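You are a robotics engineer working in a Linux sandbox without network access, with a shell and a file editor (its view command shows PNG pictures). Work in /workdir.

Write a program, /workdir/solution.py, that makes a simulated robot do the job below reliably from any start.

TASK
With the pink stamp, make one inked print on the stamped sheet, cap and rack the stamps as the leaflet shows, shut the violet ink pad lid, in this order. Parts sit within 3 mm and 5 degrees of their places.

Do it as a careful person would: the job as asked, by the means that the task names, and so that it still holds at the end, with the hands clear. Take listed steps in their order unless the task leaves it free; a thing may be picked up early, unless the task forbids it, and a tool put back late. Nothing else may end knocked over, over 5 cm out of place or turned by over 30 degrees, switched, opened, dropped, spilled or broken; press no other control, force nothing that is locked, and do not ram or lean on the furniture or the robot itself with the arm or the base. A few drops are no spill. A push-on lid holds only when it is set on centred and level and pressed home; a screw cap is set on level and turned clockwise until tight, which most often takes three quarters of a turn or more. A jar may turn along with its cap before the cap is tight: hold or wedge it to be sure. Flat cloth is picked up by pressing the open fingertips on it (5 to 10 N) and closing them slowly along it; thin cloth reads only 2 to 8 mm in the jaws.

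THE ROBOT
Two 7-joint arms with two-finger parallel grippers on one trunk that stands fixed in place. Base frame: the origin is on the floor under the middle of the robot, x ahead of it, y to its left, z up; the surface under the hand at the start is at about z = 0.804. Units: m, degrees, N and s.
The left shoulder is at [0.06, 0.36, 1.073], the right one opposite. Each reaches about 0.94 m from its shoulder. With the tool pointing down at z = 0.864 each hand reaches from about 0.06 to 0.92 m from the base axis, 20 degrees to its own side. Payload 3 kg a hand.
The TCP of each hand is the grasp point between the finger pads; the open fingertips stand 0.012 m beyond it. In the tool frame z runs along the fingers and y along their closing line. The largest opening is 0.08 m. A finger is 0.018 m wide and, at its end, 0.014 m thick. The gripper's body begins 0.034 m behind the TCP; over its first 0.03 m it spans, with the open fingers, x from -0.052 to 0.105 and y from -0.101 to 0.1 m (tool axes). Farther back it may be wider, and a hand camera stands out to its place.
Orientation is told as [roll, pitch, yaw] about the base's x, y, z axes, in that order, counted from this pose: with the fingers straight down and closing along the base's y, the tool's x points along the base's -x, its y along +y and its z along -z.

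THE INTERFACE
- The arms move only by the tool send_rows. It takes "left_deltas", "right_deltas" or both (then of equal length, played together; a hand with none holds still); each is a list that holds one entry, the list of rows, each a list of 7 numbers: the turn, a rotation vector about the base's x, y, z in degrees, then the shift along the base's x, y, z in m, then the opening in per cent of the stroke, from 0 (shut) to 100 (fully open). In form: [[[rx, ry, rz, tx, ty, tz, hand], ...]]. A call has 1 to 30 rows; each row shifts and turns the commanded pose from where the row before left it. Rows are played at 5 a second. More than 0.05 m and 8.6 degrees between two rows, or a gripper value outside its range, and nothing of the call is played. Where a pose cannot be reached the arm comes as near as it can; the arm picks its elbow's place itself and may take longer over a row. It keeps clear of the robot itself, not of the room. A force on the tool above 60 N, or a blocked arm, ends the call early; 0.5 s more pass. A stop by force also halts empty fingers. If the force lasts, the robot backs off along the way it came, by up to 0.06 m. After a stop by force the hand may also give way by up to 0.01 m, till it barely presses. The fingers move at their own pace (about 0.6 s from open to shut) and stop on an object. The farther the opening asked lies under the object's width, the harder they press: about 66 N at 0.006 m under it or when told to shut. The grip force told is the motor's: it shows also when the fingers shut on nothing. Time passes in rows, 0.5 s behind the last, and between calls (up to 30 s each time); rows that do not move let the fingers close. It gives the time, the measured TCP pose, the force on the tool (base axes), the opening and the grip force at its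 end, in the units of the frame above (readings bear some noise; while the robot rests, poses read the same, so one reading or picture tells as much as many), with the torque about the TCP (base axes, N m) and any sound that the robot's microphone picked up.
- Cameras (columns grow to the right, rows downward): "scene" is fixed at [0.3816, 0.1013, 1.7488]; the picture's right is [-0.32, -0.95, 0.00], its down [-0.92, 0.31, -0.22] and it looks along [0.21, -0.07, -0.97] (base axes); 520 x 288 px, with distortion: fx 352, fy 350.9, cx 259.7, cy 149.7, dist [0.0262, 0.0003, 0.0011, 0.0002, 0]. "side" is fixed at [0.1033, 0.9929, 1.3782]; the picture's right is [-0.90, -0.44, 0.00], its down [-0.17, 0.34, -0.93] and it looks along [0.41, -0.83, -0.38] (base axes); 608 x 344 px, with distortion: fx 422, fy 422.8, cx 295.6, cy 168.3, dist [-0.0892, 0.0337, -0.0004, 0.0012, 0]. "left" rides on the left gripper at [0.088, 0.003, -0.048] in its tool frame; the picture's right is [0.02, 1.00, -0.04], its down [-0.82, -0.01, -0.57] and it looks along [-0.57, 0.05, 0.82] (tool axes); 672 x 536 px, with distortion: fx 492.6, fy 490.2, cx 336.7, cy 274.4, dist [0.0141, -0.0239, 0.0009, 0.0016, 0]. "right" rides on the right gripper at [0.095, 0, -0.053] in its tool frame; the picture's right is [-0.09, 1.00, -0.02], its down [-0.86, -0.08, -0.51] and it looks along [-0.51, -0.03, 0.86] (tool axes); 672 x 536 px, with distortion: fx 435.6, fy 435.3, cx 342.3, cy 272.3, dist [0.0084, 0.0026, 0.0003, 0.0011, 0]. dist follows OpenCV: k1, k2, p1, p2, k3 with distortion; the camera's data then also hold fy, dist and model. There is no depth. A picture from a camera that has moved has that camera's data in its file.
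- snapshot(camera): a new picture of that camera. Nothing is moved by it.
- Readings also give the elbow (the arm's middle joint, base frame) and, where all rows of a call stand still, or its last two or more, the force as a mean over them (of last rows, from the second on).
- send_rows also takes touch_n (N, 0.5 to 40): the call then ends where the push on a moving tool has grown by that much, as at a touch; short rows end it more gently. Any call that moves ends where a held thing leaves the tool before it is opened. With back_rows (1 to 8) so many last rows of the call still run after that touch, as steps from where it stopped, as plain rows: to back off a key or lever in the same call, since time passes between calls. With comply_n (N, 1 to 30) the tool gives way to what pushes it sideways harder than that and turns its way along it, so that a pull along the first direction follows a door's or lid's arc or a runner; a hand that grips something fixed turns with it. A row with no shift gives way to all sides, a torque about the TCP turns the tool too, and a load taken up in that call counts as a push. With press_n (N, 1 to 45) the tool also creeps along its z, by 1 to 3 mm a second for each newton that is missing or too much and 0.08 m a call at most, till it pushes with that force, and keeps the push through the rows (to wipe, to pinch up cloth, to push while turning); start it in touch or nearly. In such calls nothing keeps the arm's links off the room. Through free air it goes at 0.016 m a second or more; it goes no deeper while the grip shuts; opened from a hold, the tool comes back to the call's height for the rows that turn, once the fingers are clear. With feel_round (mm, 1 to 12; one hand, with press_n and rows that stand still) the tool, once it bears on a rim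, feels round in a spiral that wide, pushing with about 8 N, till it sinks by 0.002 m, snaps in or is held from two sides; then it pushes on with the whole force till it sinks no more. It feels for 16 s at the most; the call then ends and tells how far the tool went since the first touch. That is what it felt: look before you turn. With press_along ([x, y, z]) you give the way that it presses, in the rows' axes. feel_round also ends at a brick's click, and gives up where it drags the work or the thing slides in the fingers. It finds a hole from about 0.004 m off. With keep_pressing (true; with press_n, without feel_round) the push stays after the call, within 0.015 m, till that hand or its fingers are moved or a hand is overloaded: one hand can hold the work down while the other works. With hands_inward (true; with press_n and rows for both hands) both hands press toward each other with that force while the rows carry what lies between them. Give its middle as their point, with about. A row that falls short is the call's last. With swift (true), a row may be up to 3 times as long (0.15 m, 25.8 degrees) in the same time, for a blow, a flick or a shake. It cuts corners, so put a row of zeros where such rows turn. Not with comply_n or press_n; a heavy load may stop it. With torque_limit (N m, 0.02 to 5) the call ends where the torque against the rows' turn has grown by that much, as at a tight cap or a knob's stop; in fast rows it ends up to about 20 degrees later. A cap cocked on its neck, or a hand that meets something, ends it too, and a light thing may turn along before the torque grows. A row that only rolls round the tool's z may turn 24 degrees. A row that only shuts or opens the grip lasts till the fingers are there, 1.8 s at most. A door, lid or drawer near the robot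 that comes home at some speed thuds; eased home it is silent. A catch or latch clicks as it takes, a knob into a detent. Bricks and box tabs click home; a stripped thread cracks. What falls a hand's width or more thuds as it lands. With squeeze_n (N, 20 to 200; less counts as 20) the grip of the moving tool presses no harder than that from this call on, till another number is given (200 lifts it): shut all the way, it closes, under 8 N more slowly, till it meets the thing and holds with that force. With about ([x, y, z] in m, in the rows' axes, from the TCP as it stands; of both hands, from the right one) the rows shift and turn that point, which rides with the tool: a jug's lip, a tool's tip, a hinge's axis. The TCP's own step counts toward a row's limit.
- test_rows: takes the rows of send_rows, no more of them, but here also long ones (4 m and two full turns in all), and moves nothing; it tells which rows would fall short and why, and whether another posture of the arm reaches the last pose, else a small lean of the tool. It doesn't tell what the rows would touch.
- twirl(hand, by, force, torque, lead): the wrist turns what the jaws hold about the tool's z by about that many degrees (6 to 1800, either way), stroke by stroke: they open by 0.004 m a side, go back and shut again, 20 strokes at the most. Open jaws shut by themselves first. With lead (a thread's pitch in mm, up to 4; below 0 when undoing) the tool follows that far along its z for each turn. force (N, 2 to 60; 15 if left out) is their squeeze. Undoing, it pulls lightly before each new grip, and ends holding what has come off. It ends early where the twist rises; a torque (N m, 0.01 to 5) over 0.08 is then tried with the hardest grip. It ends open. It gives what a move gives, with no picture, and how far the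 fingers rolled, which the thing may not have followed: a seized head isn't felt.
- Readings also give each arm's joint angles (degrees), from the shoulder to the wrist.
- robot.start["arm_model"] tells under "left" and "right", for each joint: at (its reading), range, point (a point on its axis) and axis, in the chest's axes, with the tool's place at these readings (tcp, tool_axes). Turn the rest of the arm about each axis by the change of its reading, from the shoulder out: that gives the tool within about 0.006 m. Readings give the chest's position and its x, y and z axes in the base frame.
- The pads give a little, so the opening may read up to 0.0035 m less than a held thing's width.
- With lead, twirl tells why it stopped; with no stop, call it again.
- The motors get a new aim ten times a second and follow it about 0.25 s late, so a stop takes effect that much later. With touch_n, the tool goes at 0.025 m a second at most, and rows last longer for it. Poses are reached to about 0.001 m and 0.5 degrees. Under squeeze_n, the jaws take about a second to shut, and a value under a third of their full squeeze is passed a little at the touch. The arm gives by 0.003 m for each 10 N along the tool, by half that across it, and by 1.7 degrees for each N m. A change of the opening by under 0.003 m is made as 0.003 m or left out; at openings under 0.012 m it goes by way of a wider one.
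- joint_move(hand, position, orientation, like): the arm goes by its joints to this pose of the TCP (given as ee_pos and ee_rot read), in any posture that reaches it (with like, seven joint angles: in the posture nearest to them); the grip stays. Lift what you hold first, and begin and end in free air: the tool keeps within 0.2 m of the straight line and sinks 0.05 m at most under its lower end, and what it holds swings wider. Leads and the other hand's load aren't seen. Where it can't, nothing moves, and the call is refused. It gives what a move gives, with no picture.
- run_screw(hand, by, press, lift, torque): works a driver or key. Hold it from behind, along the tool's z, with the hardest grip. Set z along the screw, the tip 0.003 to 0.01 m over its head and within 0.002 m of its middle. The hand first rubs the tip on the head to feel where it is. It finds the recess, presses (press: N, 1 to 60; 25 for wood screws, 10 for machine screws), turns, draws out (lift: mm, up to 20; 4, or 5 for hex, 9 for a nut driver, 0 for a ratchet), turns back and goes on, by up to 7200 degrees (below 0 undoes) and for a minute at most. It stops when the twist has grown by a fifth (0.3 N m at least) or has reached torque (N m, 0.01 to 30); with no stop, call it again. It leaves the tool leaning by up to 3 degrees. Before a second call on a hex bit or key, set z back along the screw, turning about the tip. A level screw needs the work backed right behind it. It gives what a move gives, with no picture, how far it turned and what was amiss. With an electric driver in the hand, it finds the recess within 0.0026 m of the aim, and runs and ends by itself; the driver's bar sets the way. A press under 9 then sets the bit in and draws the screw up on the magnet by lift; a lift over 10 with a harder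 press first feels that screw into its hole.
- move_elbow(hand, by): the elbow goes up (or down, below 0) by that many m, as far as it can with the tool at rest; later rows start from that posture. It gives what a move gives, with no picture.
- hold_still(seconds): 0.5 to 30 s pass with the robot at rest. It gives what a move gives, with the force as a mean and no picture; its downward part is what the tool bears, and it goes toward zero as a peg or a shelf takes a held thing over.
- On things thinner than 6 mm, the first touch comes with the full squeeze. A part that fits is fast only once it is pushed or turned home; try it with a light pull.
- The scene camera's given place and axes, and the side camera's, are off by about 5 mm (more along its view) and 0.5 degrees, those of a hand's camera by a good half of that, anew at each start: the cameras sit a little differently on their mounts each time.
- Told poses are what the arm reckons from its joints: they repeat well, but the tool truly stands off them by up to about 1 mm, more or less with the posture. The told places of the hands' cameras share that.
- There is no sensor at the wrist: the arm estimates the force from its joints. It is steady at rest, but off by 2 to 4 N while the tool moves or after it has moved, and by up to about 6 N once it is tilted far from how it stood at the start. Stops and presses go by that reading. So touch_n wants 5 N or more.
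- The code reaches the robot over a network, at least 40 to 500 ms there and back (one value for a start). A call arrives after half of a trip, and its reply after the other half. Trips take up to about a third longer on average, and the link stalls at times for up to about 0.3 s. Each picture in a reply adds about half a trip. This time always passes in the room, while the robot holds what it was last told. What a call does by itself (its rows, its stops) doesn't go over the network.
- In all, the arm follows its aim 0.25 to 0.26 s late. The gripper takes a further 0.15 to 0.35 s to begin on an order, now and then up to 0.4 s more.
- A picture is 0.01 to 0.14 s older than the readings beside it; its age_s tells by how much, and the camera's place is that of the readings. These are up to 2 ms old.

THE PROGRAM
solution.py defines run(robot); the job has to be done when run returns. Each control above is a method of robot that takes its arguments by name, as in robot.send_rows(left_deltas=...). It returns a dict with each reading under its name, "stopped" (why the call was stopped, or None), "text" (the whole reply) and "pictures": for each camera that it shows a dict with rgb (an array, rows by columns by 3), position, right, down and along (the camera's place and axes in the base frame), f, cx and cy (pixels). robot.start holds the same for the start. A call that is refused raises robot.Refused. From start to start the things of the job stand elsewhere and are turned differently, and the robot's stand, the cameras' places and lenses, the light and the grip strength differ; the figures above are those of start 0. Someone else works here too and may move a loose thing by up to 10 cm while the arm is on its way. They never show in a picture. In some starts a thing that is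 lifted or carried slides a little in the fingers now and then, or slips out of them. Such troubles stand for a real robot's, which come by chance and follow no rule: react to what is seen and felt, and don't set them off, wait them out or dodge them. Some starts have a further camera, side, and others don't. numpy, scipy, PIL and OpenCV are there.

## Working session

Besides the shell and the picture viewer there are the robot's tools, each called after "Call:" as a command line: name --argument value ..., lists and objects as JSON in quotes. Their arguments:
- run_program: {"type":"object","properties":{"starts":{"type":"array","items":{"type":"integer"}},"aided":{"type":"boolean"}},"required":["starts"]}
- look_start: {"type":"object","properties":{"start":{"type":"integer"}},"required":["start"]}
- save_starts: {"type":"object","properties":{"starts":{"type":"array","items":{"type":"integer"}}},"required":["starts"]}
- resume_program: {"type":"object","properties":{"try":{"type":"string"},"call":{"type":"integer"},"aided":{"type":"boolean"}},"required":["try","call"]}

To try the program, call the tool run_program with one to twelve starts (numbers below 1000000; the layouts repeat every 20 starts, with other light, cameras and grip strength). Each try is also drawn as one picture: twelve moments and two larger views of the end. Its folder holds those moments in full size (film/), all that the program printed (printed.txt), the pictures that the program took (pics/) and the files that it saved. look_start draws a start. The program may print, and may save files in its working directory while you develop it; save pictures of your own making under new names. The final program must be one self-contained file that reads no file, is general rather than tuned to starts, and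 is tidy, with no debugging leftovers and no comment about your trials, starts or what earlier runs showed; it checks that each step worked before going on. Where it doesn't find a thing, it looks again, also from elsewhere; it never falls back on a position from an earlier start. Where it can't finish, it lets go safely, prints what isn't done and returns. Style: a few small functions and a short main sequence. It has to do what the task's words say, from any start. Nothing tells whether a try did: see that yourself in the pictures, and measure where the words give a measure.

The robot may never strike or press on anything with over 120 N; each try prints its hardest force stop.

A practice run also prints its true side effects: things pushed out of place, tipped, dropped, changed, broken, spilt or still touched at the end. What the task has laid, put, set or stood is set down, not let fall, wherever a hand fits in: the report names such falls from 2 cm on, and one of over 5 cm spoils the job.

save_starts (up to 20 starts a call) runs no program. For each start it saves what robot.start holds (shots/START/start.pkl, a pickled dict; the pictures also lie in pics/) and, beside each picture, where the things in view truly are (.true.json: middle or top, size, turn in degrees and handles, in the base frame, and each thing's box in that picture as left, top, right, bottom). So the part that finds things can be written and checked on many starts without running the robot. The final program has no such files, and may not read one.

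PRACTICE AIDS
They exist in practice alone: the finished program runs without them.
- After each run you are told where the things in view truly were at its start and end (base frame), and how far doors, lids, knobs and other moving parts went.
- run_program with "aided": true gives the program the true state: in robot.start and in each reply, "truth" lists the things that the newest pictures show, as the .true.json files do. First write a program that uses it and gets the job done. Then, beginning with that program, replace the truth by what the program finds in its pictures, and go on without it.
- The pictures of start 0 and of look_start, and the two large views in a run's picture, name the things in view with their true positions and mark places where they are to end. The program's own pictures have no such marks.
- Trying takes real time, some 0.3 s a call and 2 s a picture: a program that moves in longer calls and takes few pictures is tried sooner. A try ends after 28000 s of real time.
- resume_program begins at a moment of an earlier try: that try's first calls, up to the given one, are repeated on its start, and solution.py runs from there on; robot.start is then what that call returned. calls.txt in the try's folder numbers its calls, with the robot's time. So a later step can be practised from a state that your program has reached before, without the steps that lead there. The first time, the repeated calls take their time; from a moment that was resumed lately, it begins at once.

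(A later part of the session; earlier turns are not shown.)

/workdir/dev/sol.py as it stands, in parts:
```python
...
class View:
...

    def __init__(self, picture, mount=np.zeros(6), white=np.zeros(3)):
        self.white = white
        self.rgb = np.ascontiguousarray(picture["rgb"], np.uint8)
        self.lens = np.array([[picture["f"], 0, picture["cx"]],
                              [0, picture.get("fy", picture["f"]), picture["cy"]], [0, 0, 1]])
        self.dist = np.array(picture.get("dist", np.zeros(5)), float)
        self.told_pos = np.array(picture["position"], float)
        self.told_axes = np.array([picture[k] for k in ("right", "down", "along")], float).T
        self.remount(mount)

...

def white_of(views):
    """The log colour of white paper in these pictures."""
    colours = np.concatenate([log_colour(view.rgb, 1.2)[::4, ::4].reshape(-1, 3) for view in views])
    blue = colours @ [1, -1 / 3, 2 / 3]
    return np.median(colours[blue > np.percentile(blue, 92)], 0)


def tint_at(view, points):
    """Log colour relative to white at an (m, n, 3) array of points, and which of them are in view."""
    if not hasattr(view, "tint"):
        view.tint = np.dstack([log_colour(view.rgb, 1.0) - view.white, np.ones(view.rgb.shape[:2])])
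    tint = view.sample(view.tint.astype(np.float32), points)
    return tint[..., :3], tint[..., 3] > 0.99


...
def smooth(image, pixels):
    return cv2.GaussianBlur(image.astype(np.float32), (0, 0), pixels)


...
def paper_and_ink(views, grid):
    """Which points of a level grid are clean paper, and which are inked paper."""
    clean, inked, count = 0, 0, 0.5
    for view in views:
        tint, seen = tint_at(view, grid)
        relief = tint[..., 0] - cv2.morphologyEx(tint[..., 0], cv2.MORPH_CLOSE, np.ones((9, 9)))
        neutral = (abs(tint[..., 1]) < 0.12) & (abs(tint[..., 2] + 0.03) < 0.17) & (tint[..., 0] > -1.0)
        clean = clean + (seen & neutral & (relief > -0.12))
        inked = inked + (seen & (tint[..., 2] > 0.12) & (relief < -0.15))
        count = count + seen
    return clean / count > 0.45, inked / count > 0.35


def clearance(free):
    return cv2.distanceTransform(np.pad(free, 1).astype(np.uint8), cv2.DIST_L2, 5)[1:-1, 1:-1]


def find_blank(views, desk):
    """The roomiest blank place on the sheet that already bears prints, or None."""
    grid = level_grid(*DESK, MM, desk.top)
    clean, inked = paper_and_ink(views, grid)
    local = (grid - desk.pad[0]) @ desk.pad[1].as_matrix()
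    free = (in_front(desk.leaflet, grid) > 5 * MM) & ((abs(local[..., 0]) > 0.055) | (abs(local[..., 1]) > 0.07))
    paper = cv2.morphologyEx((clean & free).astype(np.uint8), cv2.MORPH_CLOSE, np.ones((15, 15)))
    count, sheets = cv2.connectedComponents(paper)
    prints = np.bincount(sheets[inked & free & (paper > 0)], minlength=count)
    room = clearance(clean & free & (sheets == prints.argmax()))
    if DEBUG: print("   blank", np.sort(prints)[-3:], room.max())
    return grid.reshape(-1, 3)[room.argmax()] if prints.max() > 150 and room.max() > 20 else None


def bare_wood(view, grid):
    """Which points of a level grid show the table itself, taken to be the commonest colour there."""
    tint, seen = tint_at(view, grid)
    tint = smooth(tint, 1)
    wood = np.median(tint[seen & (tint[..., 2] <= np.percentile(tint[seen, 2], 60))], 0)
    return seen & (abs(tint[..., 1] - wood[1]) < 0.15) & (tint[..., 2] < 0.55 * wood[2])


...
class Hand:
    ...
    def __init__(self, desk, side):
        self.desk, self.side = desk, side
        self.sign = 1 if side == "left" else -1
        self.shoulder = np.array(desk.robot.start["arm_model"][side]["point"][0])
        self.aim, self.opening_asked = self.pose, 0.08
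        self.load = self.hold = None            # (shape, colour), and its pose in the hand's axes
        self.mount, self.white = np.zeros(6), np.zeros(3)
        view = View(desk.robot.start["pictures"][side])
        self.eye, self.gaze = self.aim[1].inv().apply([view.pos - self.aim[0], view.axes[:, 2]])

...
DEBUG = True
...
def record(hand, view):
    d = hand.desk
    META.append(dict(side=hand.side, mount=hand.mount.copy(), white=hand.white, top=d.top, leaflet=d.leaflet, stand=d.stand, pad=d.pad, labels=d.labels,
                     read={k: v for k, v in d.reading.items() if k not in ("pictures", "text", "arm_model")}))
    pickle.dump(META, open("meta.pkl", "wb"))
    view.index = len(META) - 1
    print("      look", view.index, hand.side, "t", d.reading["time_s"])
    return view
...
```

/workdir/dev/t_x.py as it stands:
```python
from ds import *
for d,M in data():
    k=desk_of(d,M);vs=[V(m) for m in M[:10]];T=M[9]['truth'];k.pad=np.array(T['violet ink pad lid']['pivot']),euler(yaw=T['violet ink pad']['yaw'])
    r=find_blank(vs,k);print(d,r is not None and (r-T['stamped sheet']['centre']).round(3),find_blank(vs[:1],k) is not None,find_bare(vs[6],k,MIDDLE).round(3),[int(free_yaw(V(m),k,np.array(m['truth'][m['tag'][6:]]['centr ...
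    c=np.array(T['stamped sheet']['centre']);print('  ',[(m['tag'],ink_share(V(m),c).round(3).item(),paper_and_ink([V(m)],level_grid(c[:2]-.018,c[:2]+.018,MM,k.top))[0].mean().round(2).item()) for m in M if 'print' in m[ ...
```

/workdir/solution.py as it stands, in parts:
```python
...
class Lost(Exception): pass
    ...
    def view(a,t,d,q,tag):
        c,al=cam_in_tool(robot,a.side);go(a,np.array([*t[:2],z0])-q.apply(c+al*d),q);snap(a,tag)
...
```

```bash
cd /workdir && python - <<'E'
import re
def sub(f,*pairs):
    s=open(f).read()
    for a,b in pairs:
        assert a in s,(f,a); s=s.replace(a,b)
    open(f,'w').write(s)
sub('src/a_view.py',('white=np.zeros(3)):\n        self.white = white','palette=None):\n        self.palette = palette'))
sub('src/d_find.py',('''def white_of(views):
    """The log colour of white paper in these pictures."""''','''def palette_of(views):
    """The log colour of white paper in these pictures, and that of the table's wood relative to it."""'''),
('''    return np.median(colours[blue > np.percentile(blue, 92)], 0)
''','''    white = np.median(colours[blue > np.percentile(blue, 92)], 0)
    return {"white": white, "wood": np.median(colours[colours[:, 2] < np.median(colours[:, 2])], 0) - white}
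'''),('view.white','view.palette["white"]'),('clean / count > 0.45, inked / count > 0.35','clean / count > 0.28, inked / count > 0.28'),
('''itself, taken to be the commonest colour there."""''','itself."""'),
('''    tint = smooth(tint, 1)
    wood = np.median(tint[seen & (tint[..., 2] <= np.percentile(tint[seen, 2], 60))], 0)
''','''    tint, wood = smooth(tint, 1), view.palette["wood"]
'''),('clearance(clean & free &','clearance(clean & ~inked & free &'))
sub('src/e_hand.py',('self.mount, self.white = np.zeros(6), np.zeros(3)','self.mount, self.palette = np.zeros(6), None'),('self.white','self.palette'))
sub('src/f_job.py',('white_of','palette_of'),('.white','.palette'))
sub('src/z_debug.py',('white=hand.white','palette=hand.palette'))
sub('dev/ds.py',('white_of','palette_of'))
E
cat > dev/sub.py <<'E'
def sub(f,*pairs):
    s=open('/workdir/src/'+f).read()
    for a,b in pairs:
        assert a in s,(f,a); s=s.replace(a,b)
    open('/workdir/src/'+f,'w').write(s)
E
python dev/build.py && python dev/t_x.py | grep runs; python dev/build.py solution.py
```

```text
runs/008_start13 [-0.035 -0.038 -0.   ] True [0.504 0.    0.809] [0, 0, 0, 0, -45, 0]
runs/008_start14 [-0.029 -0.038  0.001] True [0.47  0.    0.806] [30, -30, 0, 0, 0, 0, 0]
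runs/009_start1 [-0.033 -0.036 -0.001] True [0.512 0.008 0.804] [0, 0, 0, 0, 0, 0, 0]
runs/009_start10 [-0.022 -0.043  0.   ] True [0.498 0.    0.797] [0, 0, 0, 0, 0, 0, 0]
runs/009_start12 [-0.035 -0.033  0.001] True [0.518 0.012 0.801] [0, 0, 0, 0, 0, 0]
runs/009_start18 [-0.022 -0.04   0.   ] True [0.508 0.    0.794] [0, 0, 0]
runs/009_start19 [-0.039 -0.027 -0.   ] True [0.486 0.    0.794] [0, 0, 0, 0, 0, -45, 0, 15]
runs/009_start2 [-0.021 -0.042  0.   ] True [0.516 0.    0.806] [0, 60, 60, 60]
runs/009_start3 [-0.04  -0.03   0.001] True [0.516 0.028 0.794] [15, 0, -30, -30, 0, -30, 0]
runs/009_start4 [-0.023 -0.039 -0.001] True [0.518 0.    0.799] [0, 0, 0, 0, 0, 0, 0]
runs/009_start5 [-0.022 -0.041  0.001] True [0.53  0.026 0.802] [15, 0, 0, 15, 0, 0, 0, 0]
runs/009_start6 [-0.025 -0.04   0.   ] True [ 0.498 -0.022  0.796] [0, 0, 0, -15, 0, -15, 0]
```

Call:
run_program --starts '[0,1]'

```text
start 0: the program ran to its end; ended at 446 s after 197 calls; force stops 0; side effects: none; picture: runs/010_start0/film.png
truly, at the start (base frame, m): pink stamp middle [0.615, 0.032, 0.82], turned -66.0 degrees; stamped sheet middle [0.626, -0.27, 0.805], its own corners [[0.533, -0.16, 0.807], [0.519, -0.372, 0.805], [0.724, -0.383, 0.808], [0.732, -0.168, 0.805]], 100% lying open; wooden stamp stand middle [0.699, 0.096, 0.816], turned -105.0 degrees; teal stamp middle [0.644, 0.137, 0.82], turned 71.0 degrees; cream stamp middle [0.629, 0.085, 0.82], turned 82.0 degrees; pink stamp cap middle [0.558, 0.133, 0.81], turned -86.0 degrees; teal stamp cap middle [0.554, 0.045, 0.81], turned -99.0 degrees; cream stamp cap middle [0.594, 0.2, 0.81], turned -103.0 degrees; violet ink pad lid middle [0.639, -0.13, 0.814], turned to 173.4 degrees (shut 0.0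, open 178.0); violet ink pad middle [0.588, -0.098, 0.809], turned -123.0 degrees; blank white sheet middle [0.625, 0.403, 0.805], its own corners [[0.548, 0.506, 0.807], [0.554, 0.297, 0.808], [0.702, 0.301, 0.805], [0.696, 0.511, 0.805]], 100% lying open; stamp stand leaflet middle [0.871, 0.048, 0.931], turned -88.0 degrees; red ink pad lid middle [0.763, 0.39, 0.816], turned to -0.0 degrees (shut 0.0, open 178.0); red ink pad middle [0.763, 0.389, 0.809], turned -86.0 degrees
truly, at the end (base frame, m): pink stamp middle [0.612, 0.074, 0.816], turned 71.0 degrees; stamped sheet middle [0.626, -0.27, 0.805], its own corners [[0.533, -0.16, 0.807], [0.519, -0.372, 0.805], [0.724, -0.383, 0.808], [0.732, -0.168, 0.805]], 100% lying open; wooden stamp stand middle [0.699, 0.096, 0.816], turned -105.0 degrees; teal stamp middle [0.644, 0.137, 0.82], turned 71.0 degrees; cream stamp middle [0.632, 0.091, 0.82], turned 80.0 degrees; pink stamp cap middle [0.558, 0.133, 0.81], turned -86.0 degrees; teal stamp cap middle [0.554, 0.045, 0.81], turned -99.0 degrees; cream stamp cap middle [0.594, 0.2, 0.81], turned -103.0 degrees; violet ink pad lid middle [0.639, -0.13, 0.814], turned to 173.4 degrees (shut 0.0, open 178.0); blank white sheet middle [0.625, 0.403, 0.805], its own corners [[0.548, 0.506, 0.807], [0.554, 0.297, 0.808], [0.702, 0.301, 0.805], [0.696, 0.511, 0.805]], 100% lying open; violet ink pad middle [0.588, -0.098, 0.809], turned -123.0 degrees; yellow slip middle [0.605, 0.634, 0.805], its own corners [[0.56, 0.712, 0.807], [0.546, 0.565, 0.805], [0.651, 0.556, 0.808], [0.664, 0.703, 0.805]], 100% lying open; red ink pad lid middle [0.763, 0.39, 0.816], turned to -0.0 degrees (shut 0.0, open 178.0); red ink pad middle [0.763, 0.389, 0.809], turned -86.0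 degrees
truly, parts that move: violet ink pad lid turns from 0 (shut) to 178 (open) degrees: 173.4 at the start, 173.4 to 173.4 on the way, 173.4 at the end; red ink pad lid turns from 0 (shut) to 178 (open) degrees: -0 at the start, -0 to -0 on the way, -0 at the end
make_print: the right hand lost what it held
make_print: the right hand lost what it held
make_print: the right hand lost what it held
make_print: cannot find the pink stamp where it was
make_print: cannot find the pink stamp where it was
make_print: cannot find the pink stamp where it was
make_print: cannot find the pink stamp where it was
not done: make_print
not done: cap_stamp pink
not done: rack_stamp pink
not done: cap_stamp teal
not done: rack_stamp teal
not done: cap_stamp cream
not done: rack_stamp cream
not done: shut_lid

start 1: the program ran to its end; ended at 593 s after 380 calls; force stops 0; side effects: none; picture: runs/010_start1/film.png
truly, at the start (base frame, m): pink stamp middle [0.619, 0.081, 0.821], turned -62.0 degrees; stamped sheet middle [0.638, -0.232, 0.805], its own corners [[0.543, -0.124, 0.807], [0.532, -0.336, 0.805], [0.737, -0.344, 0.809], [0.742, -0.129, 0.805]], 100% lying open; wooden stamp stand middle [0.733, 0.094, 0.817], turned -94.0 degrees; teal stamp middle [0.638, 0.196, 0.821], turned 80.0 degrees; cream stamp middle [0.631, 0.137, 0.821], turned 91.0 degrees; pink stamp cap middle [0.555, 0.178, 0.81], turned -82.0 degrees; teal stamp cap middle [0.562, 0.092, 0.81], turned -90.0 degrees; cream stamp cap middle [0.579, 0.246, 0.81], turned -94.0 degrees; violet ink pad lid middle [0.68, -0.067, 0.821], turned to 160.8 degrees (shut 0.0, open 178.0); blank white sheet middle [0.625, 0.441, 0.805], its own corners [[0.547, 0.543, 0.808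], [0.556, 0.333, 0.809], [0.704, 0.339, 0.805], [0.694, 0.549, 0.805]], 100% lying open; violet ink pad middle [0.627, -0.04, 0.81], turned -117.0 degrees; red ink pad lid middle [0.776, 0.445, 0.817], turned to -0.0 degrees (shut 0.0, open 178.0); red ink pad middle [0.776, 0.444, 0.81], turned -83.0 degrees
truly, at the end (base frame, m): pink stamp middle [0.747, 0.141, 0.839], turned -118.0 degrees; stamped sheet middle [0.638, -0.232, 0.805], its own corners [[0.543, -0.124, 0.808], [0.532, -0.336, 0.805], [0.737, -0.343, 0.809], [0.742, -0.129, 0.805]], 100% lying open; wooden stamp stand middle [0.733, 0.094, 0.817], turned -94.0 degrees; teal stamp middle [0.745, 0.093, 0.839], turned 77.0 degrees; cream stamp middle [0.742, 0.045, 0.839], turned 87.0 degrees; pink stamp cap middle [0.747, 0.141, 0.825], turned -5.0 degrees; teal stamp cap middle [0.745, 0.093, 0.825], turned -170.0 degrees; cream stamp cap middle [0.742, 0.045, 0.825], turned 13.0 degrees; violet ink pad lid middle [0.626, -0.043, 0.817], turned to -0.0 degrees (shut 0.0, open 178.0); blank white sheet middle [0.625, 0.441, 0.805], its own corners [[0.547, 0.543, 0.808], [0.556, 0.333, 0.809], [0.704, 0.339, 0.805], [0.694, 0.549, 0.805]], 100% lying open; red ink pad lid middle [0.776, 0.445, 0.817], turned to -0.0 degrees (shut 0.0, open 178.0); yellow slip middle [0.602, 0.671, 0.805], its own corners [[0.555, 0.749, 0.808], [0.544, 0.601, 0.805], [0.648, 0.594, 0.809], [0.66, 0.741, 0.805]], 100% lying open; red ink pad middle [0.776, 0.444, 0.81], turned -83.0 degrees; violet ink pad middle [0.625, -0.044, 0.81], turned -118.0 degrees
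truly, parts that move: violet ink pad lid turns from 0 (shut) to 178 (open) degrees: 160.8 at the start, -0 to 165.7 on the way, -0 at the end; red ink pad lid turns from 0 (shut) to 178 (open) degrees: -0 at the start, -0 to -0 on the way, -0 at the end
make_print: the pink stamp is no longer under the hand
PRINT 0.157
cap_stamp: the cap does not click on
```

```bash
cd /workdir && ls && ls src dev runs && wc -l src/*.py && cat src/a_view.py src/b_cal.py
```

```text
dev
pics
runs
shots
solution.py
src
start0
tab.py
v
dev:
build.py
cal.pkl
cam.py
collect.py
ds.py
lib0.py
mate.pkl
mont.py
prof.pkl
sol.py
sub.py
t_cal.py
t_col.py
t_find.py
t_geo.py
t_geo2.py
t_mate.py
t_part.py
t_prof.py
t_prof2.py
t_x.py

runs:
002_start0
003_start0
004_start0
005_start0
006_start0
006_start27
006_start48
007_start0
008_start13
008_start14
009_start1
009_start10
009_start12
009_start18
009_start19
009_start2
009_start3
009_start4
009_start5
009_start6
010_start0
010_start1

src:
a_view.py
b_cal.py
c_fit.py
d_find.py
e_hand.py
f_job.py
z_debug.py
   62 src/a_view.py
   81 src/b_cal.py
  135 src/c_fit.py
  229 src/d_find.py
  198 src/e_hand.py
  477 src/f_job.py
   38 src/z_debug.py
 1220 total
import itertools

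import cv2
import numpy as np
from scipy.optimize import least_squares
from scipy.spatial.transform import Rotation as Rot

MM = 0.001
X, Y, Z = np.eye(3)
RANDOM = np.random.default_rng(0)
NOMINAL_TOP = 0.80                          # rough table height, only to aim the first pictures
DESK = ((0.30, -0.65), (1.00, 0.50))        # the searched area: lowest and highest x, y


def unit(v):
    return v / (np.linalg.norm(v, axis=-1, keepdims=True) + 1e-12)


def euler(roll=0.0, pitch=0.0, yaw=0.0):
    return Rot.from_euler("xyz", [roll, pitch, yaw], degrees=True)


class View:
    """A picture together with the camera that took it."""

    def __init__(self, picture, mount=np.zeros(6), palette=None):
        self.palette = palette
        self.rgb = np.ascontiguousarray(picture["rgb"], np.uint8)
        self.lens = np.array([[picture["f"], 0, picture["cx"]],
                              [0, picture.get("fy", picture["f"]), picture["cy"]], [0, 0, 1]])
        self.dist = np.array(picture.get("dist", np.zeros(5)), float)
        self.told_pos = np.array(picture["position"], float)
        self.told_axes = np.array([picture[k] for k in ("right", "down", "along")], float).T
        self.remount(mount)

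    def remount(self, mount):
        """Correct the told camera pose by a shift and a turn in the camera's own axes."""
        self.pos = self.told_pos + self.told_axes @ mount[:3]
        self.axes = self.told_axes @ Rot.from_rotvec(mount[3:]).as_matrix()

    def project(self, points):
        local = (points - self.pos) @ self.axes
        depth = np.maximum(local[..., 2], 1e-3)
        x, y = local[..., 0] / depth, local[..., 1] / depth
        k1, k2, p1, p2, k3 = self.dist
        r2 = np.minimum(x * x + y * y, 1.5)
        radial = 1 + r2 * (k1 + r2 * (k2 + r2 * k3))
        u = x * radial + 2 * p1 * x * y + p2 * (r2 + 2 * x * x)
        v = y * radial + 2 * p2 * x * y + p1 * (r2 + 2 * y * y)
        return np.stack([u, v], -1) * np.diag(self.lens)[:2] + self.lens[:2, 2]

    def rays(self, pixels):
        flat = cv2.undistortPoints(np.array(pixels, float).reshape(-1, 1, 2), self.lens, self.dist)[:, 0]
        return unit(np.c_[flat, np.ones(len(flat))] @ self.axes.T)

    def on_level(self, pixels, z):
        rays = self.rays(pixels)
        return self.pos + rays * (z - self.pos[2]) / np.minimum(rays[:, 2:], -0.05)

    def sample(self, image, points):
        """The image's values where an (m, n, 3) array of points shows; zero outside the picture."""
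        return cv2.remap(image, self.project(points).astype(np.float32), None, cv2.INTER_LINEAR)


# ---------------------------------------------------------------- camera mounts, table, leaflet

def level_grid(low, high, step, z):
    """An (m, n, 3) array of points at height z; rows run along x and columns along y."""
    x, y = np.meshgrid(np.arange(low[0], high[0], step), np.arange(low[1], high[1], step), indexing="ij")
    return np.dstack([x, y, np.full(x.shape, z)])


def features(view):
    """SIFT features of the picture and of its plan view, as camera-frame rays and descriptors."""
    sift = cv2.SIFT_create(1500, contrastThreshold=0.008, enable_precise_upscale=True)
    grey = (255 * np.sqrt(view.rgb.mean(2) / 255)).astype(np.uint8)
    keys, described = sift.detectAndCompute(grey, None)
    step = 0.7 * MM
    plan = view.sample(grey, level_grid(*DESK, step, NOMINAL_TOP))
    inside = cv2.erode((plan > 0).astype(np.uint8), np.ones((15, 15)))
    plan_keys, plan_described = sift.detectAndCompute(plan, inside)
    spots = np.array([(*k.pt[::-1], 0) for k in plan_keys]) * step + [*DESK[0], NOMINAL_TOP]
    pixels = np.r_[[k.pt for k in keys], view.project(spots)]
    return view.rays(pixels) @ view.axes, np.r_[described, plan_described]


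def crossing(a, rays_a, b, rays_b):
    """Where pairs of rays meet, by how much they miss, and the sine of their angle."""
    rays_a, rays_b, base = rays_a @ a.axes.T, rays_b @ b.axes.T, b.pos - a.pos
    normal = np.cross(rays_a, rays_b)
    sine = np.linalg.norm(normal, axis=1) + 1e-9
    reach = (np.cross(base, rays_b) * normal).sum(1) / sine ** 2
    return a.pos + rays_a * reach[:, None], normal @ base / sine, sine


def matched_rays(views):
    pairs = []
    for (a, (rays_a, keys_a)), (b, (rays_b, keys_b)) in itertools.combinations(
            [(view, features(view)) for view in views], 2):
        good = [m for m, rival in cv2.BFMatcher().knnMatch(keys_a, keys_b, k=2)
                if m.distance < 0.78 * rival.distance]
        rays_a, rays_b = rays_a[[m.queryIdx for m in good]], rays_b[[m.trainIdx for m in good]]
        points, miss, sine = crossing(a, rays_a, b, rays_b)
        sane = (abs(miss) < 15 * MM) & (sine > 0.15) & (abs(points[:, 2] - NOMINAL_TOP - 0.05) < 0.09)
        pairs.append((a, rays_a[sane], b, rays_b[sane]))
    return pairs


def calibrate(views):
    """From one hand's pictures: the error of its camera's mount, the table's height, and 3-D points."""
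    pairs = matched_rays(views)

    def triangulate(mount):
        for view in views:
            view.remount(mount)
        return [np.concatenate(column) for column in zip(*(crossing(*pair) for pair in pairs))]

    def residuals(x, flat):
        points, miss, sine = triangulate(x[:6])
        errors = np.r_[miss, flat * sine * (points[:, 2] - x[6])] / (0.7 * MM)
        return np.r_[0.4 * np.sign(errors) * np.sqrt(np.log1p(errors ** 2)), x[:3] / 0.003, x[3:6] / 0.005]

    x = least_squares(residuals, np.r_[np.zeros(6), NOMINAL_TOP], x_scale=MM, args=(0,)).x
    points, miss, _ = triangulate(x[:6])
    heights = points[(abs(miss) < MM) & (points[:, 2] < NOMINAL_TOP + 0.025), 2]
    x[6] = np.percentile(heights, 15)
    x = least_squares(residuals, x, x_scale=MM, args=(1,)).x
    points, miss, _ = triangulate(x[:6])
    return x[:6], x[6], points[abs(miss) < MM]


def leaflet_plane(points, top):
    """The sloping face that rises behind the work, as (normal toward the robot, offset)."""
    raised = points[points[:, 2] > top + 0.032]
    best, plane = 15, (-X, -DESK[1][0])
    for trio in RANDOM.choice(raised, (600, 3)) if len(raised) > best else []:
        normal = unit(np.cross(trio[1] - trio[0], trio[2] - trio[0]))
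        near = raised[abs((raised - trio[0]) @ normal) < 2 * MM]
        if abs(normal[0]) > 0.5 and len(near) > best:
            normal = np.linalg.svd(near - near.mean(0), full_matrices=False)[2][2]
            normal *= -np.sign(normal[0])
            best, plane = len(near), (normal, near.mean(0) @ normal)
    return plane
```

```bash
cd /workdir && cat src/c_fit.py src/d_find.py
```

```text
# ---------------------------------------------------------------- wire models fitted to edges

def log_colour(rgb, blur):
    """Per pixel: log brightness, log red over green and log blue over green."""
    red, green, blue = cv2.split(np.log(cv2.GaussianBlur(rgb.astype(np.float32), (0, 0), blur) + 8))
    return np.dstack([(red + green + blue) / 3, red - green, blue - green])


def edge_maps(view):
    """The picture's edges as doubled-angle vectors, one map for each of BLURS."""
    if not hasattr(view, "edges"):
        colour = log_colour(view.rgb, 0.8)
        dx, dy = cv2.Scharr(colour, -1, 1, 0) / 32, cv2.Scharr(colour, -1, 0, 1) / 32
        doubled = np.dstack([(dx * dx - dy * dy).sum(2), (2 * dx * dy).sum(2)])
        strength = np.sqrt(np.linalg.norm(doubled, axis=2)) + 1e-6
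        doubled /= (strength * (0.012 + 1.6 * cv2.GaussianBlur(strength, (0, 0), 2.5)))[..., None]
        view.edges = [cv2.GaussianBlur(doubled, (0, 0), blur) for blur in BLURS]
    return view.edges


def edge_support(view, points, tangents, level=0):
    """How well an edge of the picture runs along each tangent, for (poses, points, 3) arrays."""
    pixels = view.project(points)
    du, dv = np.moveaxis(view.project(points + 0.3 * MM * tangents) - pixels, -1, 0)
    edges = cv2.remap(edge_maps(view)[level], pixels.astype(np.float32), None, cv2.INTER_LINEAR)
    return (edges[..., 0] * (dv * dv - du * du) - 2 * edges[..., 1] * du * dv) / (du * du + dv * dv + 1e-9)


def fit(views, wire, pose, shifts, turns=(), rounds=12):
    """Move a pose (position, rotation) till its wire model lies on the pictures' edges.

    shifts and turns are vectors that give the directions and ranges of the search.
    Returns the pose and the mean edge support of what is in view."""
    moves = np.array([[*v, 0, 0, 0] for v in shifts] + [[0, 0, 0, *v] for v in turns])
    mean, spread = np.zeros(len(moves)), np.eye(len(moves))
    place, rot = pose
    for count in [900] + [220] * rounds + [1]:
        trials = mean + RANDOM.standard_normal((count, len(moves))) @ np.linalg.cholesky(spread).T
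        trials[0] = mean
        steps = trials @ moves
        places, rots = place + steps[:, :3], Rot.from_rotvec(steps[:, 3:], degrees=True) * rot
        back, support = rots.inv().as_matrix(), []
        for view in views:
            points, tangents = wire(view, (places[0], rots[0]))
            points = points @ back + places[:, None]
            scatter = view.project(points[:30]).std(0).mean()
            support.append(edge_support(view, points, tangents @ back, np.searchsorted(BLURS[1:], scatter / 3)))
        support = np.concatenate(support, 1)
        score = support.mean(1)
        best = trials[np.argsort(0.002 * (trials ** 2).sum(1) - score)[:20]]
        spread = 0.25 * spread + 0.75 * (best - best.mean(0)).T @ (best - best.mean(0)) / len(best)
        mean = best[:8].mean(0)
    return (places[0], rots[0]), score[0] / max(0.55, np.mean(support != 0))


def circle(radius, centre, count=40):
    angle = np.linspace(0, 2 * np.pi, count, endpoint=False)[:, None]
    spoke = np.cos(angle) * X + np.sin(angle) * Y
    return centre + radius * spoke, np.cross(Z, spoke)


def line(start, end, gap=1.5):
    count = max(2, int(np.linalg.norm(end - start) / gap))
    points = start + (np.arange(count)[:, None] + 0.5) / count * (end - start)
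    return points, np.tile(unit(end - start), (count, 1))


def rectangle(width, depth, centre, gap=4):
    corners = centre + np.array([[1, 1, 0], [-1, 1, 0], [-1, -1, 0], [1, -1, 0]]) * [width / 2, depth / 2, 0]
    return [line(corners[i - 1], corners[i], gap) for i in range(4)]


def joined(curves):
    """Curves drawn in millimetres as one wire model in metres."""
    points, tangents = map(np.concatenate, zip(*curves))
    return points * MM, tangents


class Flat:
    """Wire model whose edges all show from above."""

    def __init__(self, *curves):
        self.wire = joined(curves)

    def __call__(self, view, pose):
        return self.wire


class Turned:
    """Wire model of a round part, from its sections (height, outer and inner radius in mm) bottom to top.

    Its origin is the middle of its height."""

    def __init__(self, name, *sections):
        self.name = name
        heights, self.outer, self.inner = np.array(sections, float).T
        self.levels = np.r_[0, np.cumsum(heights)] - heights.sum() / 2
        self.half, self.radius = self.levels[-1] * MM, self.outer.max() * MM
        self.rings = []
        outer = np.r_[0, self.outer, 0]
        for level, below, above in zip(self.levels, outer, outer[1:]):
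            self.rings += [circle(r, level * Z, int(3.5 * r)) for r in {below, above} if r and below != above]
        self.rings += [circle(self.inner[i], self.levels[i] * Z, 30) for i in (0, -1) if self.inner[i]]

    def solid(self, points):
        height, radius = points[..., 2] / MM, np.hypot(points[..., 0], points[..., 1]) / MM
        section = np.searchsorted(self.levels[1:-1], height)
        return (abs(height) < self.levels[-1]) & (radius < self.outer[section] - 0.1) & (radius >= self.inner[section])

    def __call__(self, view, pose):
        place, rot = pose
        eye = rot.inv().apply(view.pos - place)
        side = unit(np.cross(Z, eye))
        limbs = [line(sign * r * side + low * Z, sign * r * side + high * Z)
                 for low, high, r in zip(self.levels, self.levels[1:], self.outer) for sign in (1, -1)]
        points, tangents = joined(self.rings + limbs)
        sight = points + unit(eye - points) * np.geomspace(0.5 * MM, 40 * MM, 28)[:, None, None]
        seen = ~self.solid(sight).any(0)
        return points[seen], tangents[seen]


BLURS = (0.5, 1.2, 2.5, 5.0)
KNOB = [(15.6, 6.6, 0), (2.8, 8.9, 3.85)]
STAMP = Turned("stamp", (2.7, 9.0, 0), (5.4, 10.8, 0), (5.3, 12.15, 0), *KNOB)
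CAP = Turned("cap", (8.0, 13.08, 10.93), (1.6, 13.08, 0))
CAPPED = Turned("capped stamp", (9.8, 13.08, 0), (6.1, 12.15, 0), *KNOB)
HOLES = np.array([[-48, 12, 0], [0, 12, 0], [48, 12, 0]])
LABELS = HOLES - 32 * Y
STAND = Flat(*rectangle(156, 72, 0 * Z, 8), *(circle(13.6, hole) for hole in HOLES),
             *(side for label in LABELS for side in rectangle(41, 24.3, label)))
PAD = Flat(*rectangle(82.3, 51.6, -30 * Y), *rectangle(86.5, 56.5, -30 * Y - Z))
LID = Flat(*rectangle(88.9, 57.6, 29.4 * Y - 0.4 * Z))
STAND_HEIGHT, HINGE_HEIGHT = 24 * MM, 8.5 * MM


# ---------------------------------------------------------------- finding the things

HUES = {"pink": (-22, 30), "cream": (-72, 19), "teal": (180, 30), "violet": (80, 45)}   # middle, half width


def palette_of(views):
    """The log colour of white paper in these pictures, and that of the table's wood relative to it."""
    colours = np.concatenate([log_colour(view.rgb, 1.2)[::4, ::4].reshape(-1, 3) for view in views])
    blue = colours @ [1, -1 / 3, 2 / 3]
    white = np.median(colours[blue > np.percentile(blue, 92)], 0)
    return {"white": white, "wood": np.median(colours[colours[:, 2] < np.median(colours[:, 2])], 0) - white}


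def tint_at(view, points):
    """Log colour relative to white at an (m, n, 3) array of points, and which of them are in view."""
    if not hasattr(view, "tint"):
        view.tint = np.dstack([log_colour(view.rgb, 1.0) - view.palette["white"], np.ones(view.rgb.shape[:2])])
    tint = view.sample(view.tint.astype(np.float32), points)
    return tint[..., :3], tint[..., 3] > 0.99


def has_hue(tint, colour):
    middle, width = HUES[colour]
    chroma = (tint[..., 1] + 1j * tint[..., 2]) * np.exp(-1j * np.radians(middle))
    return (abs(np.angle(chroma, deg=True)) < width) & (abs(chroma) > 0.09) & (tint[..., 2] > -0.7)


def smooth(image, pixels):
    return cv2.GaussianBlur(image.astype(np.float32), (0, 0), pixels)


def peaks(score, grid, count, floor):
    tops = (score == cv2.dilate(score, np.ones((11, 11)))) & (score > floor)
    return grid[tops][np.argsort(-score[tops])[:count]]


def placed(pose, offsets):
    """Points given in millimetres in a pose's own axes."""
    return pose[0] + MM * np.asarray(offsets) @ pose[1].as_matrix().T


def best_fit(views, wire, poses, shifts, turns=()):
    """The best of the fits from several first guesses."""
    if len(poses) > 1:
        poses = [max((fit(views, wire, pose, shifts, turns, 5) for pose in poses), key=lambda f: f[1])[0]]
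        shifts, turns = 0.4 * np.array(shifts), 0.4 * np.array(turns)
    return fit(views, wire, poses[0], shifts, turns)


def colour_at(view, points):
    """The name of the stamp colour that most of these points have, or None."""
    tint = tint_at(view, points[None])[0]
    return next((colour for colour in COLOURS if has_hue(tint, colour).mean() > 0.5), None)


def in_front(leaflet, points):
    """How far the points are from the leaflet's face, on the robot's side."""
    return points @ leaflet[0] - leaflet[1]


def part_seeds(view, desk, colour, near, within):
    """Places in the picture where a small patch of this colour stands out from its surroundings."""
    grid = level_grid(*DESK, 2 * MM, desk.top + 0.012)
    tint, seen = tint_at(view, grid)
    soft = smooth(tint * [0.4, 1, 1], 1.2)
    around = [np.linalg.norm(soft - np.roll(soft, step[:2], (0, 1)), axis=2)
              for step in circle(13, 0 * Z, 12)[0].round().astype(int)]
    contrast = np.minimum(np.sort(around, 0)[2], 0.6) * has_hue(smooth(tint, 1), colour) * (tint[..., 0] > -1.6)
    score = smooth(cv2.morphologyEx(contrast, cv2.MORPH_OPEN, np.ones((4, 4))), 4)
    local = (grid - desk.stand[0]) @ desk.stand[1].as_matrix()
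    free = (in_front(desk.leaflet, grid) > 0) & ((abs(local[..., 0]) > 0.084) | (abs(local[..., 1]) > 0.042))
    free &= seen & (np.linalg.norm((grid - near)[..., :2], axis=2) < within)
    return peaks(score * free, grid, 5, 0.03)


def fit_resting(view, desk, shape, seed, fallen):
    """Fit a part that rests on the table near the seed, on its end or fallen over."""
    guesses = [(np.r_[seed[:2], desk.top + shape.half], euler())]
    if fallen:
        lean = 0 if shape is CAP else 10
        centre = np.r_[seed[:2], desk.top + shape.radius - 0.1 * MM * lean]
        guesses = [(centre, euler(0, 90 + lean, yaw)) for yaw in range(0, 360, 30)]
    return best_fit([view], shape, guesses, [4 * MM * X, 4 * MM * Y, 0.7 * MM * Z], [12 * Z] * fallen)


def find_part(view, desk, shape, colour, near=np.zeros(3), within=2.0, fallen_too=True):
    """The pose of a loose part of this shape and colour, or None."""
    seeds = part_seeds(view, desk, colour, near, within)
    for fallen, seed in [(False, seed) for seed in seeds] + [(True, seed) for seed in seeds[:3 * fallen_too]]:
        pose, support = fit_resting(view, desk, shape, seed, fallen)
        if DEBUG: print("   seed", colour, fallen, seed.round(3), pose[0].round(3), round(support, 2))
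        if support < SURE or colour_at(view, placed(pose, circle(5, 0 * Z)[0])) != colour:
            continue
        if shape is not CAP or fallen:
            return pose
        if fit_resting(view, desk, STAMP, seed, False)[1] < SURE:
            mouth, along = joined([circle(CAP.inner[0], CAP.levels[-1] * Z)])
            gapes = edge_support(view, pose[0] + mouth[None], along).mean()
            if DEBUG: print("   gape", gapes.round(2), round(support, 2))
            return pose[0], euler(180 * (gapes > 0.45))
    return None


def hue_map(views, colour, grid, lightest=1.0):
    """For each grid point, the share of the pictures in which it has this colour."""
    tints = [tint_at(view, grid) for view in views]
    votes = sum(has_hue(tint, colour) & (tint[..., 0] < lightest) & seen for tint, seen in tints)
    return votes / (0.5 + sum(seen for _, seen in tints))


def nearest_views(views, point, count=3):
    """The pictures that have this point closest to their middle."""
    return sorted(views, key=lambda view: np.linalg.norm(view.project(point) - view.lens[:2, 2] * [1, 0.8]))[:count]


def find_stand(views, desk):
    """The pose of the stand's top and the colours of its labels, or None."""
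    grid = level_grid(*DESK, 2 * MM, desk.top + STAND_HEIGHT)
    teal = smooth(hue_map(views, "teal", grid), 8) * (in_front(desk.leaflet, grid) > 0)
    for seed in peaks(teal, grid, 3, 0.05):
        close, guesses = nearest_views(views, seed), []
        for yaw, label in itertools.product(range(0, 360, 15), LABELS):
            pose = placed((seed, euler(yaw=yaw)), -label), euler(yaw=yaw)
            if set(label_colours(close[0], pose)) == set(COLOURS):
                guesses.append(pose)
        if guesses:
            pose, support = best_fit(close, STAND, guesses, [4 * MM * X, 4 * MM * Y, MM * Z], [6 * Z])
            if DEBUG: print("   stand", len(guesses), round(support, 2))
            if support > 0.5 and set(label_colours(close[0], pose)) == set(COLOURS):
                return pose, label_colours(close[0], pose)
    return None


def label_colours(view, stand):
    patch = np.array([[x, y, 0] for x in (-15, -12, 12, 15) for y in (-6, 0, 6)])
    return [colour_at(view, placed(stand, label + patch)) for label in LABELS]


def fit_lid(views, pad):
    """How far the lid stands open, in degrees, and the edge support for that."""
    angles = np.arange(30, 181)
    turns = (pad[1] * Rot.from_rotvec(np.outer(180 - angles, X), degrees=True)).inv().as_matrix()
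    points, tangents = LID.wire
    support = np.mean([edge_support(view, pad[0] + points @ turns, tangents @ turns, 1) for view in views], (0, 2))
    return angles[support.argmax()], support.max()


def find_pad(views, desk):
    """The pose of the open violet pad (origin on the hinge, y away from the felt) and its lid's angle, or None."""
    grid = level_grid(*DESK, MM, desk.top + HINGE_HEIGHT / 2)
    rim = hue_map(views, "violet", grid, -0.8) > 0.4
    count, patches = cv2.connectedComponents(cv2.dilate(rim.astype(np.uint8), np.ones((5, 5))))
    for patch in np.argsort(-np.bincount(patches[rim], minlength=count))[:min(3, count - 1)]:
        centre, (long, short), yaw = cv2.minAreaRect(grid[rim & (patches == patch)][:, :2].astype(np.float32))
        rot = euler(yaw=yaw + 90 * (long < short))
        centre = np.r_[centre, desk.top + HINGE_HEIGHT]
        close = nearest_views(views, centre, 4)
        pad, support = fit(close, PAD, (placed((centre, rot), 30 * Y), rot), np.diag([3, 3, 0.5]) * MM, [4 * Z])
        if DEBUG: print("   pad", round(support, 2), long, short)
        if support > 0.35:
            sides = pad, (placed(pad, -60 * Y), euler(yaw=180) * pad[1])
            pad = max(sides, key=lambda side: fit_lid(close, side)[1])
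            if DEBUG: print("   lid", [fit_lid(close, side) for side in sides])
            return pad, fit_lid(close, pad)[0]
    return None


def paper_and_ink(views, grid):
    """Which points of a level grid are clean paper, and which are inked paper."""
    clean, inked, count = 0, 0, 0.5
    for view in views:
        tint, seen = tint_at(view, grid)
        relief = tint[..., 0] - cv2.morphologyEx(tint[..., 0], cv2.MORPH_CLOSE, np.ones((9, 9)))
        neutral = (abs(tint[..., 1]) < 0.12) & (abs(tint[..., 2] + 0.03) < 0.17) & (tint[..., 0] > -1.0)
        clean = clean + (seen & neutral & (relief > -0.12))
        inked = inked + (seen & (tint[..., 2] > 0.12) & (relief < -0.15))
        count = count + seen
    return clean / count > 0.28, inked / count > 0.28


def clearance(free):
    return cv2.distanceTransform(np.pad(free, 1).astype(np.uint8), cv2.DIST_L2, 5)[1:-1, 1:-1]


def find_blank(views, desk):
    """The roomiest blank place on the sheet that already bears prints, or None."""
    grid = level_grid(*DESK, MM, desk.top)
    clean, inked = paper_and_ink(views, grid)
    local = (grid - desk.pad[0]) @ desk.pad[1].as_matrix()
    free = (in_front(desk.leaflet, grid) > 5 * MM) & ((abs(local[..., 0]) > 0.055) | (abs(local[..., 1]) > 0.07))
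    paper = cv2.morphologyEx((clean & free).astype(np.uint8), cv2.MORPH_CLOSE, np.ones((15, 15)))
    count, sheets = cv2.connectedComponents(paper)
    prints = np.bincount(sheets[inked & free & (paper > 0)], minlength=count)
    room = clearance(clean & ~inked & free & (sheets == prints.argmax()))
    if DEBUG: print("   blank", np.sort(prints)[-3:], room.max())
    return grid.reshape(-1, 3)[room.argmax()] if prints.max() > 150 and room.max() > 20 else None


def bare_wood(view, grid):
    """Which points of a level grid show the table itself."""
    tint, seen = tint_at(view, grid)
    tint, wood = smooth(tint, 1), view.palette["wood"]
    return seen & (abs(tint[..., 1] - wood[1]) < 0.15) & (tint[..., 2] < 0.55 * wood[2])


def find_bare(view, desk, near):
    """A clear place on the table close to this one."""
    grid = level_grid(near[:2] - 0.12, near[:2] + 0.12, 2 * MM, desk.top)
    wood = cv2.morphologyEx(bare_wood(view, grid).astype(np.uint8), cv2.MORPH_CLOSE, np.ones((5, 5)))
    score = np.minimum(2 * MM * clearance(wood), 0.06) - 0.3 * np.linalg.norm((grid - near)[..., :2], axis=2)
    return grid.reshape(-1, 3)[score.argmax()]


def free_yaw(view, desk, place, preferred):
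    """The hand's heading, near the preferred one, at which the fingers come down beside a part on nothing else."""
    grid = level_grid(place[:2] - 0.07, place[:2] + 0.07, 2 * MM, desk.top + 0.012)
    taken = ~bare_wood(view, grid) & tint_at(view, grid)[1]

    def cost(yaw):
        along, across, _ = np.moveaxis(abs((grid - place) @ euler(yaw=yaw).as_matrix()), -1, 0)
        return taken[(along < 0.013) & (across > 0.017) & (across < 0.038)].mean() + abs(yaw - preferred) / 700

    return min(preferred + np.arange(-60, 61, 15), key=cost)


SURE = 0.53                                 # edge support from which a part counts as seen
COLOURS = ("pink", "teal", "cream")
```

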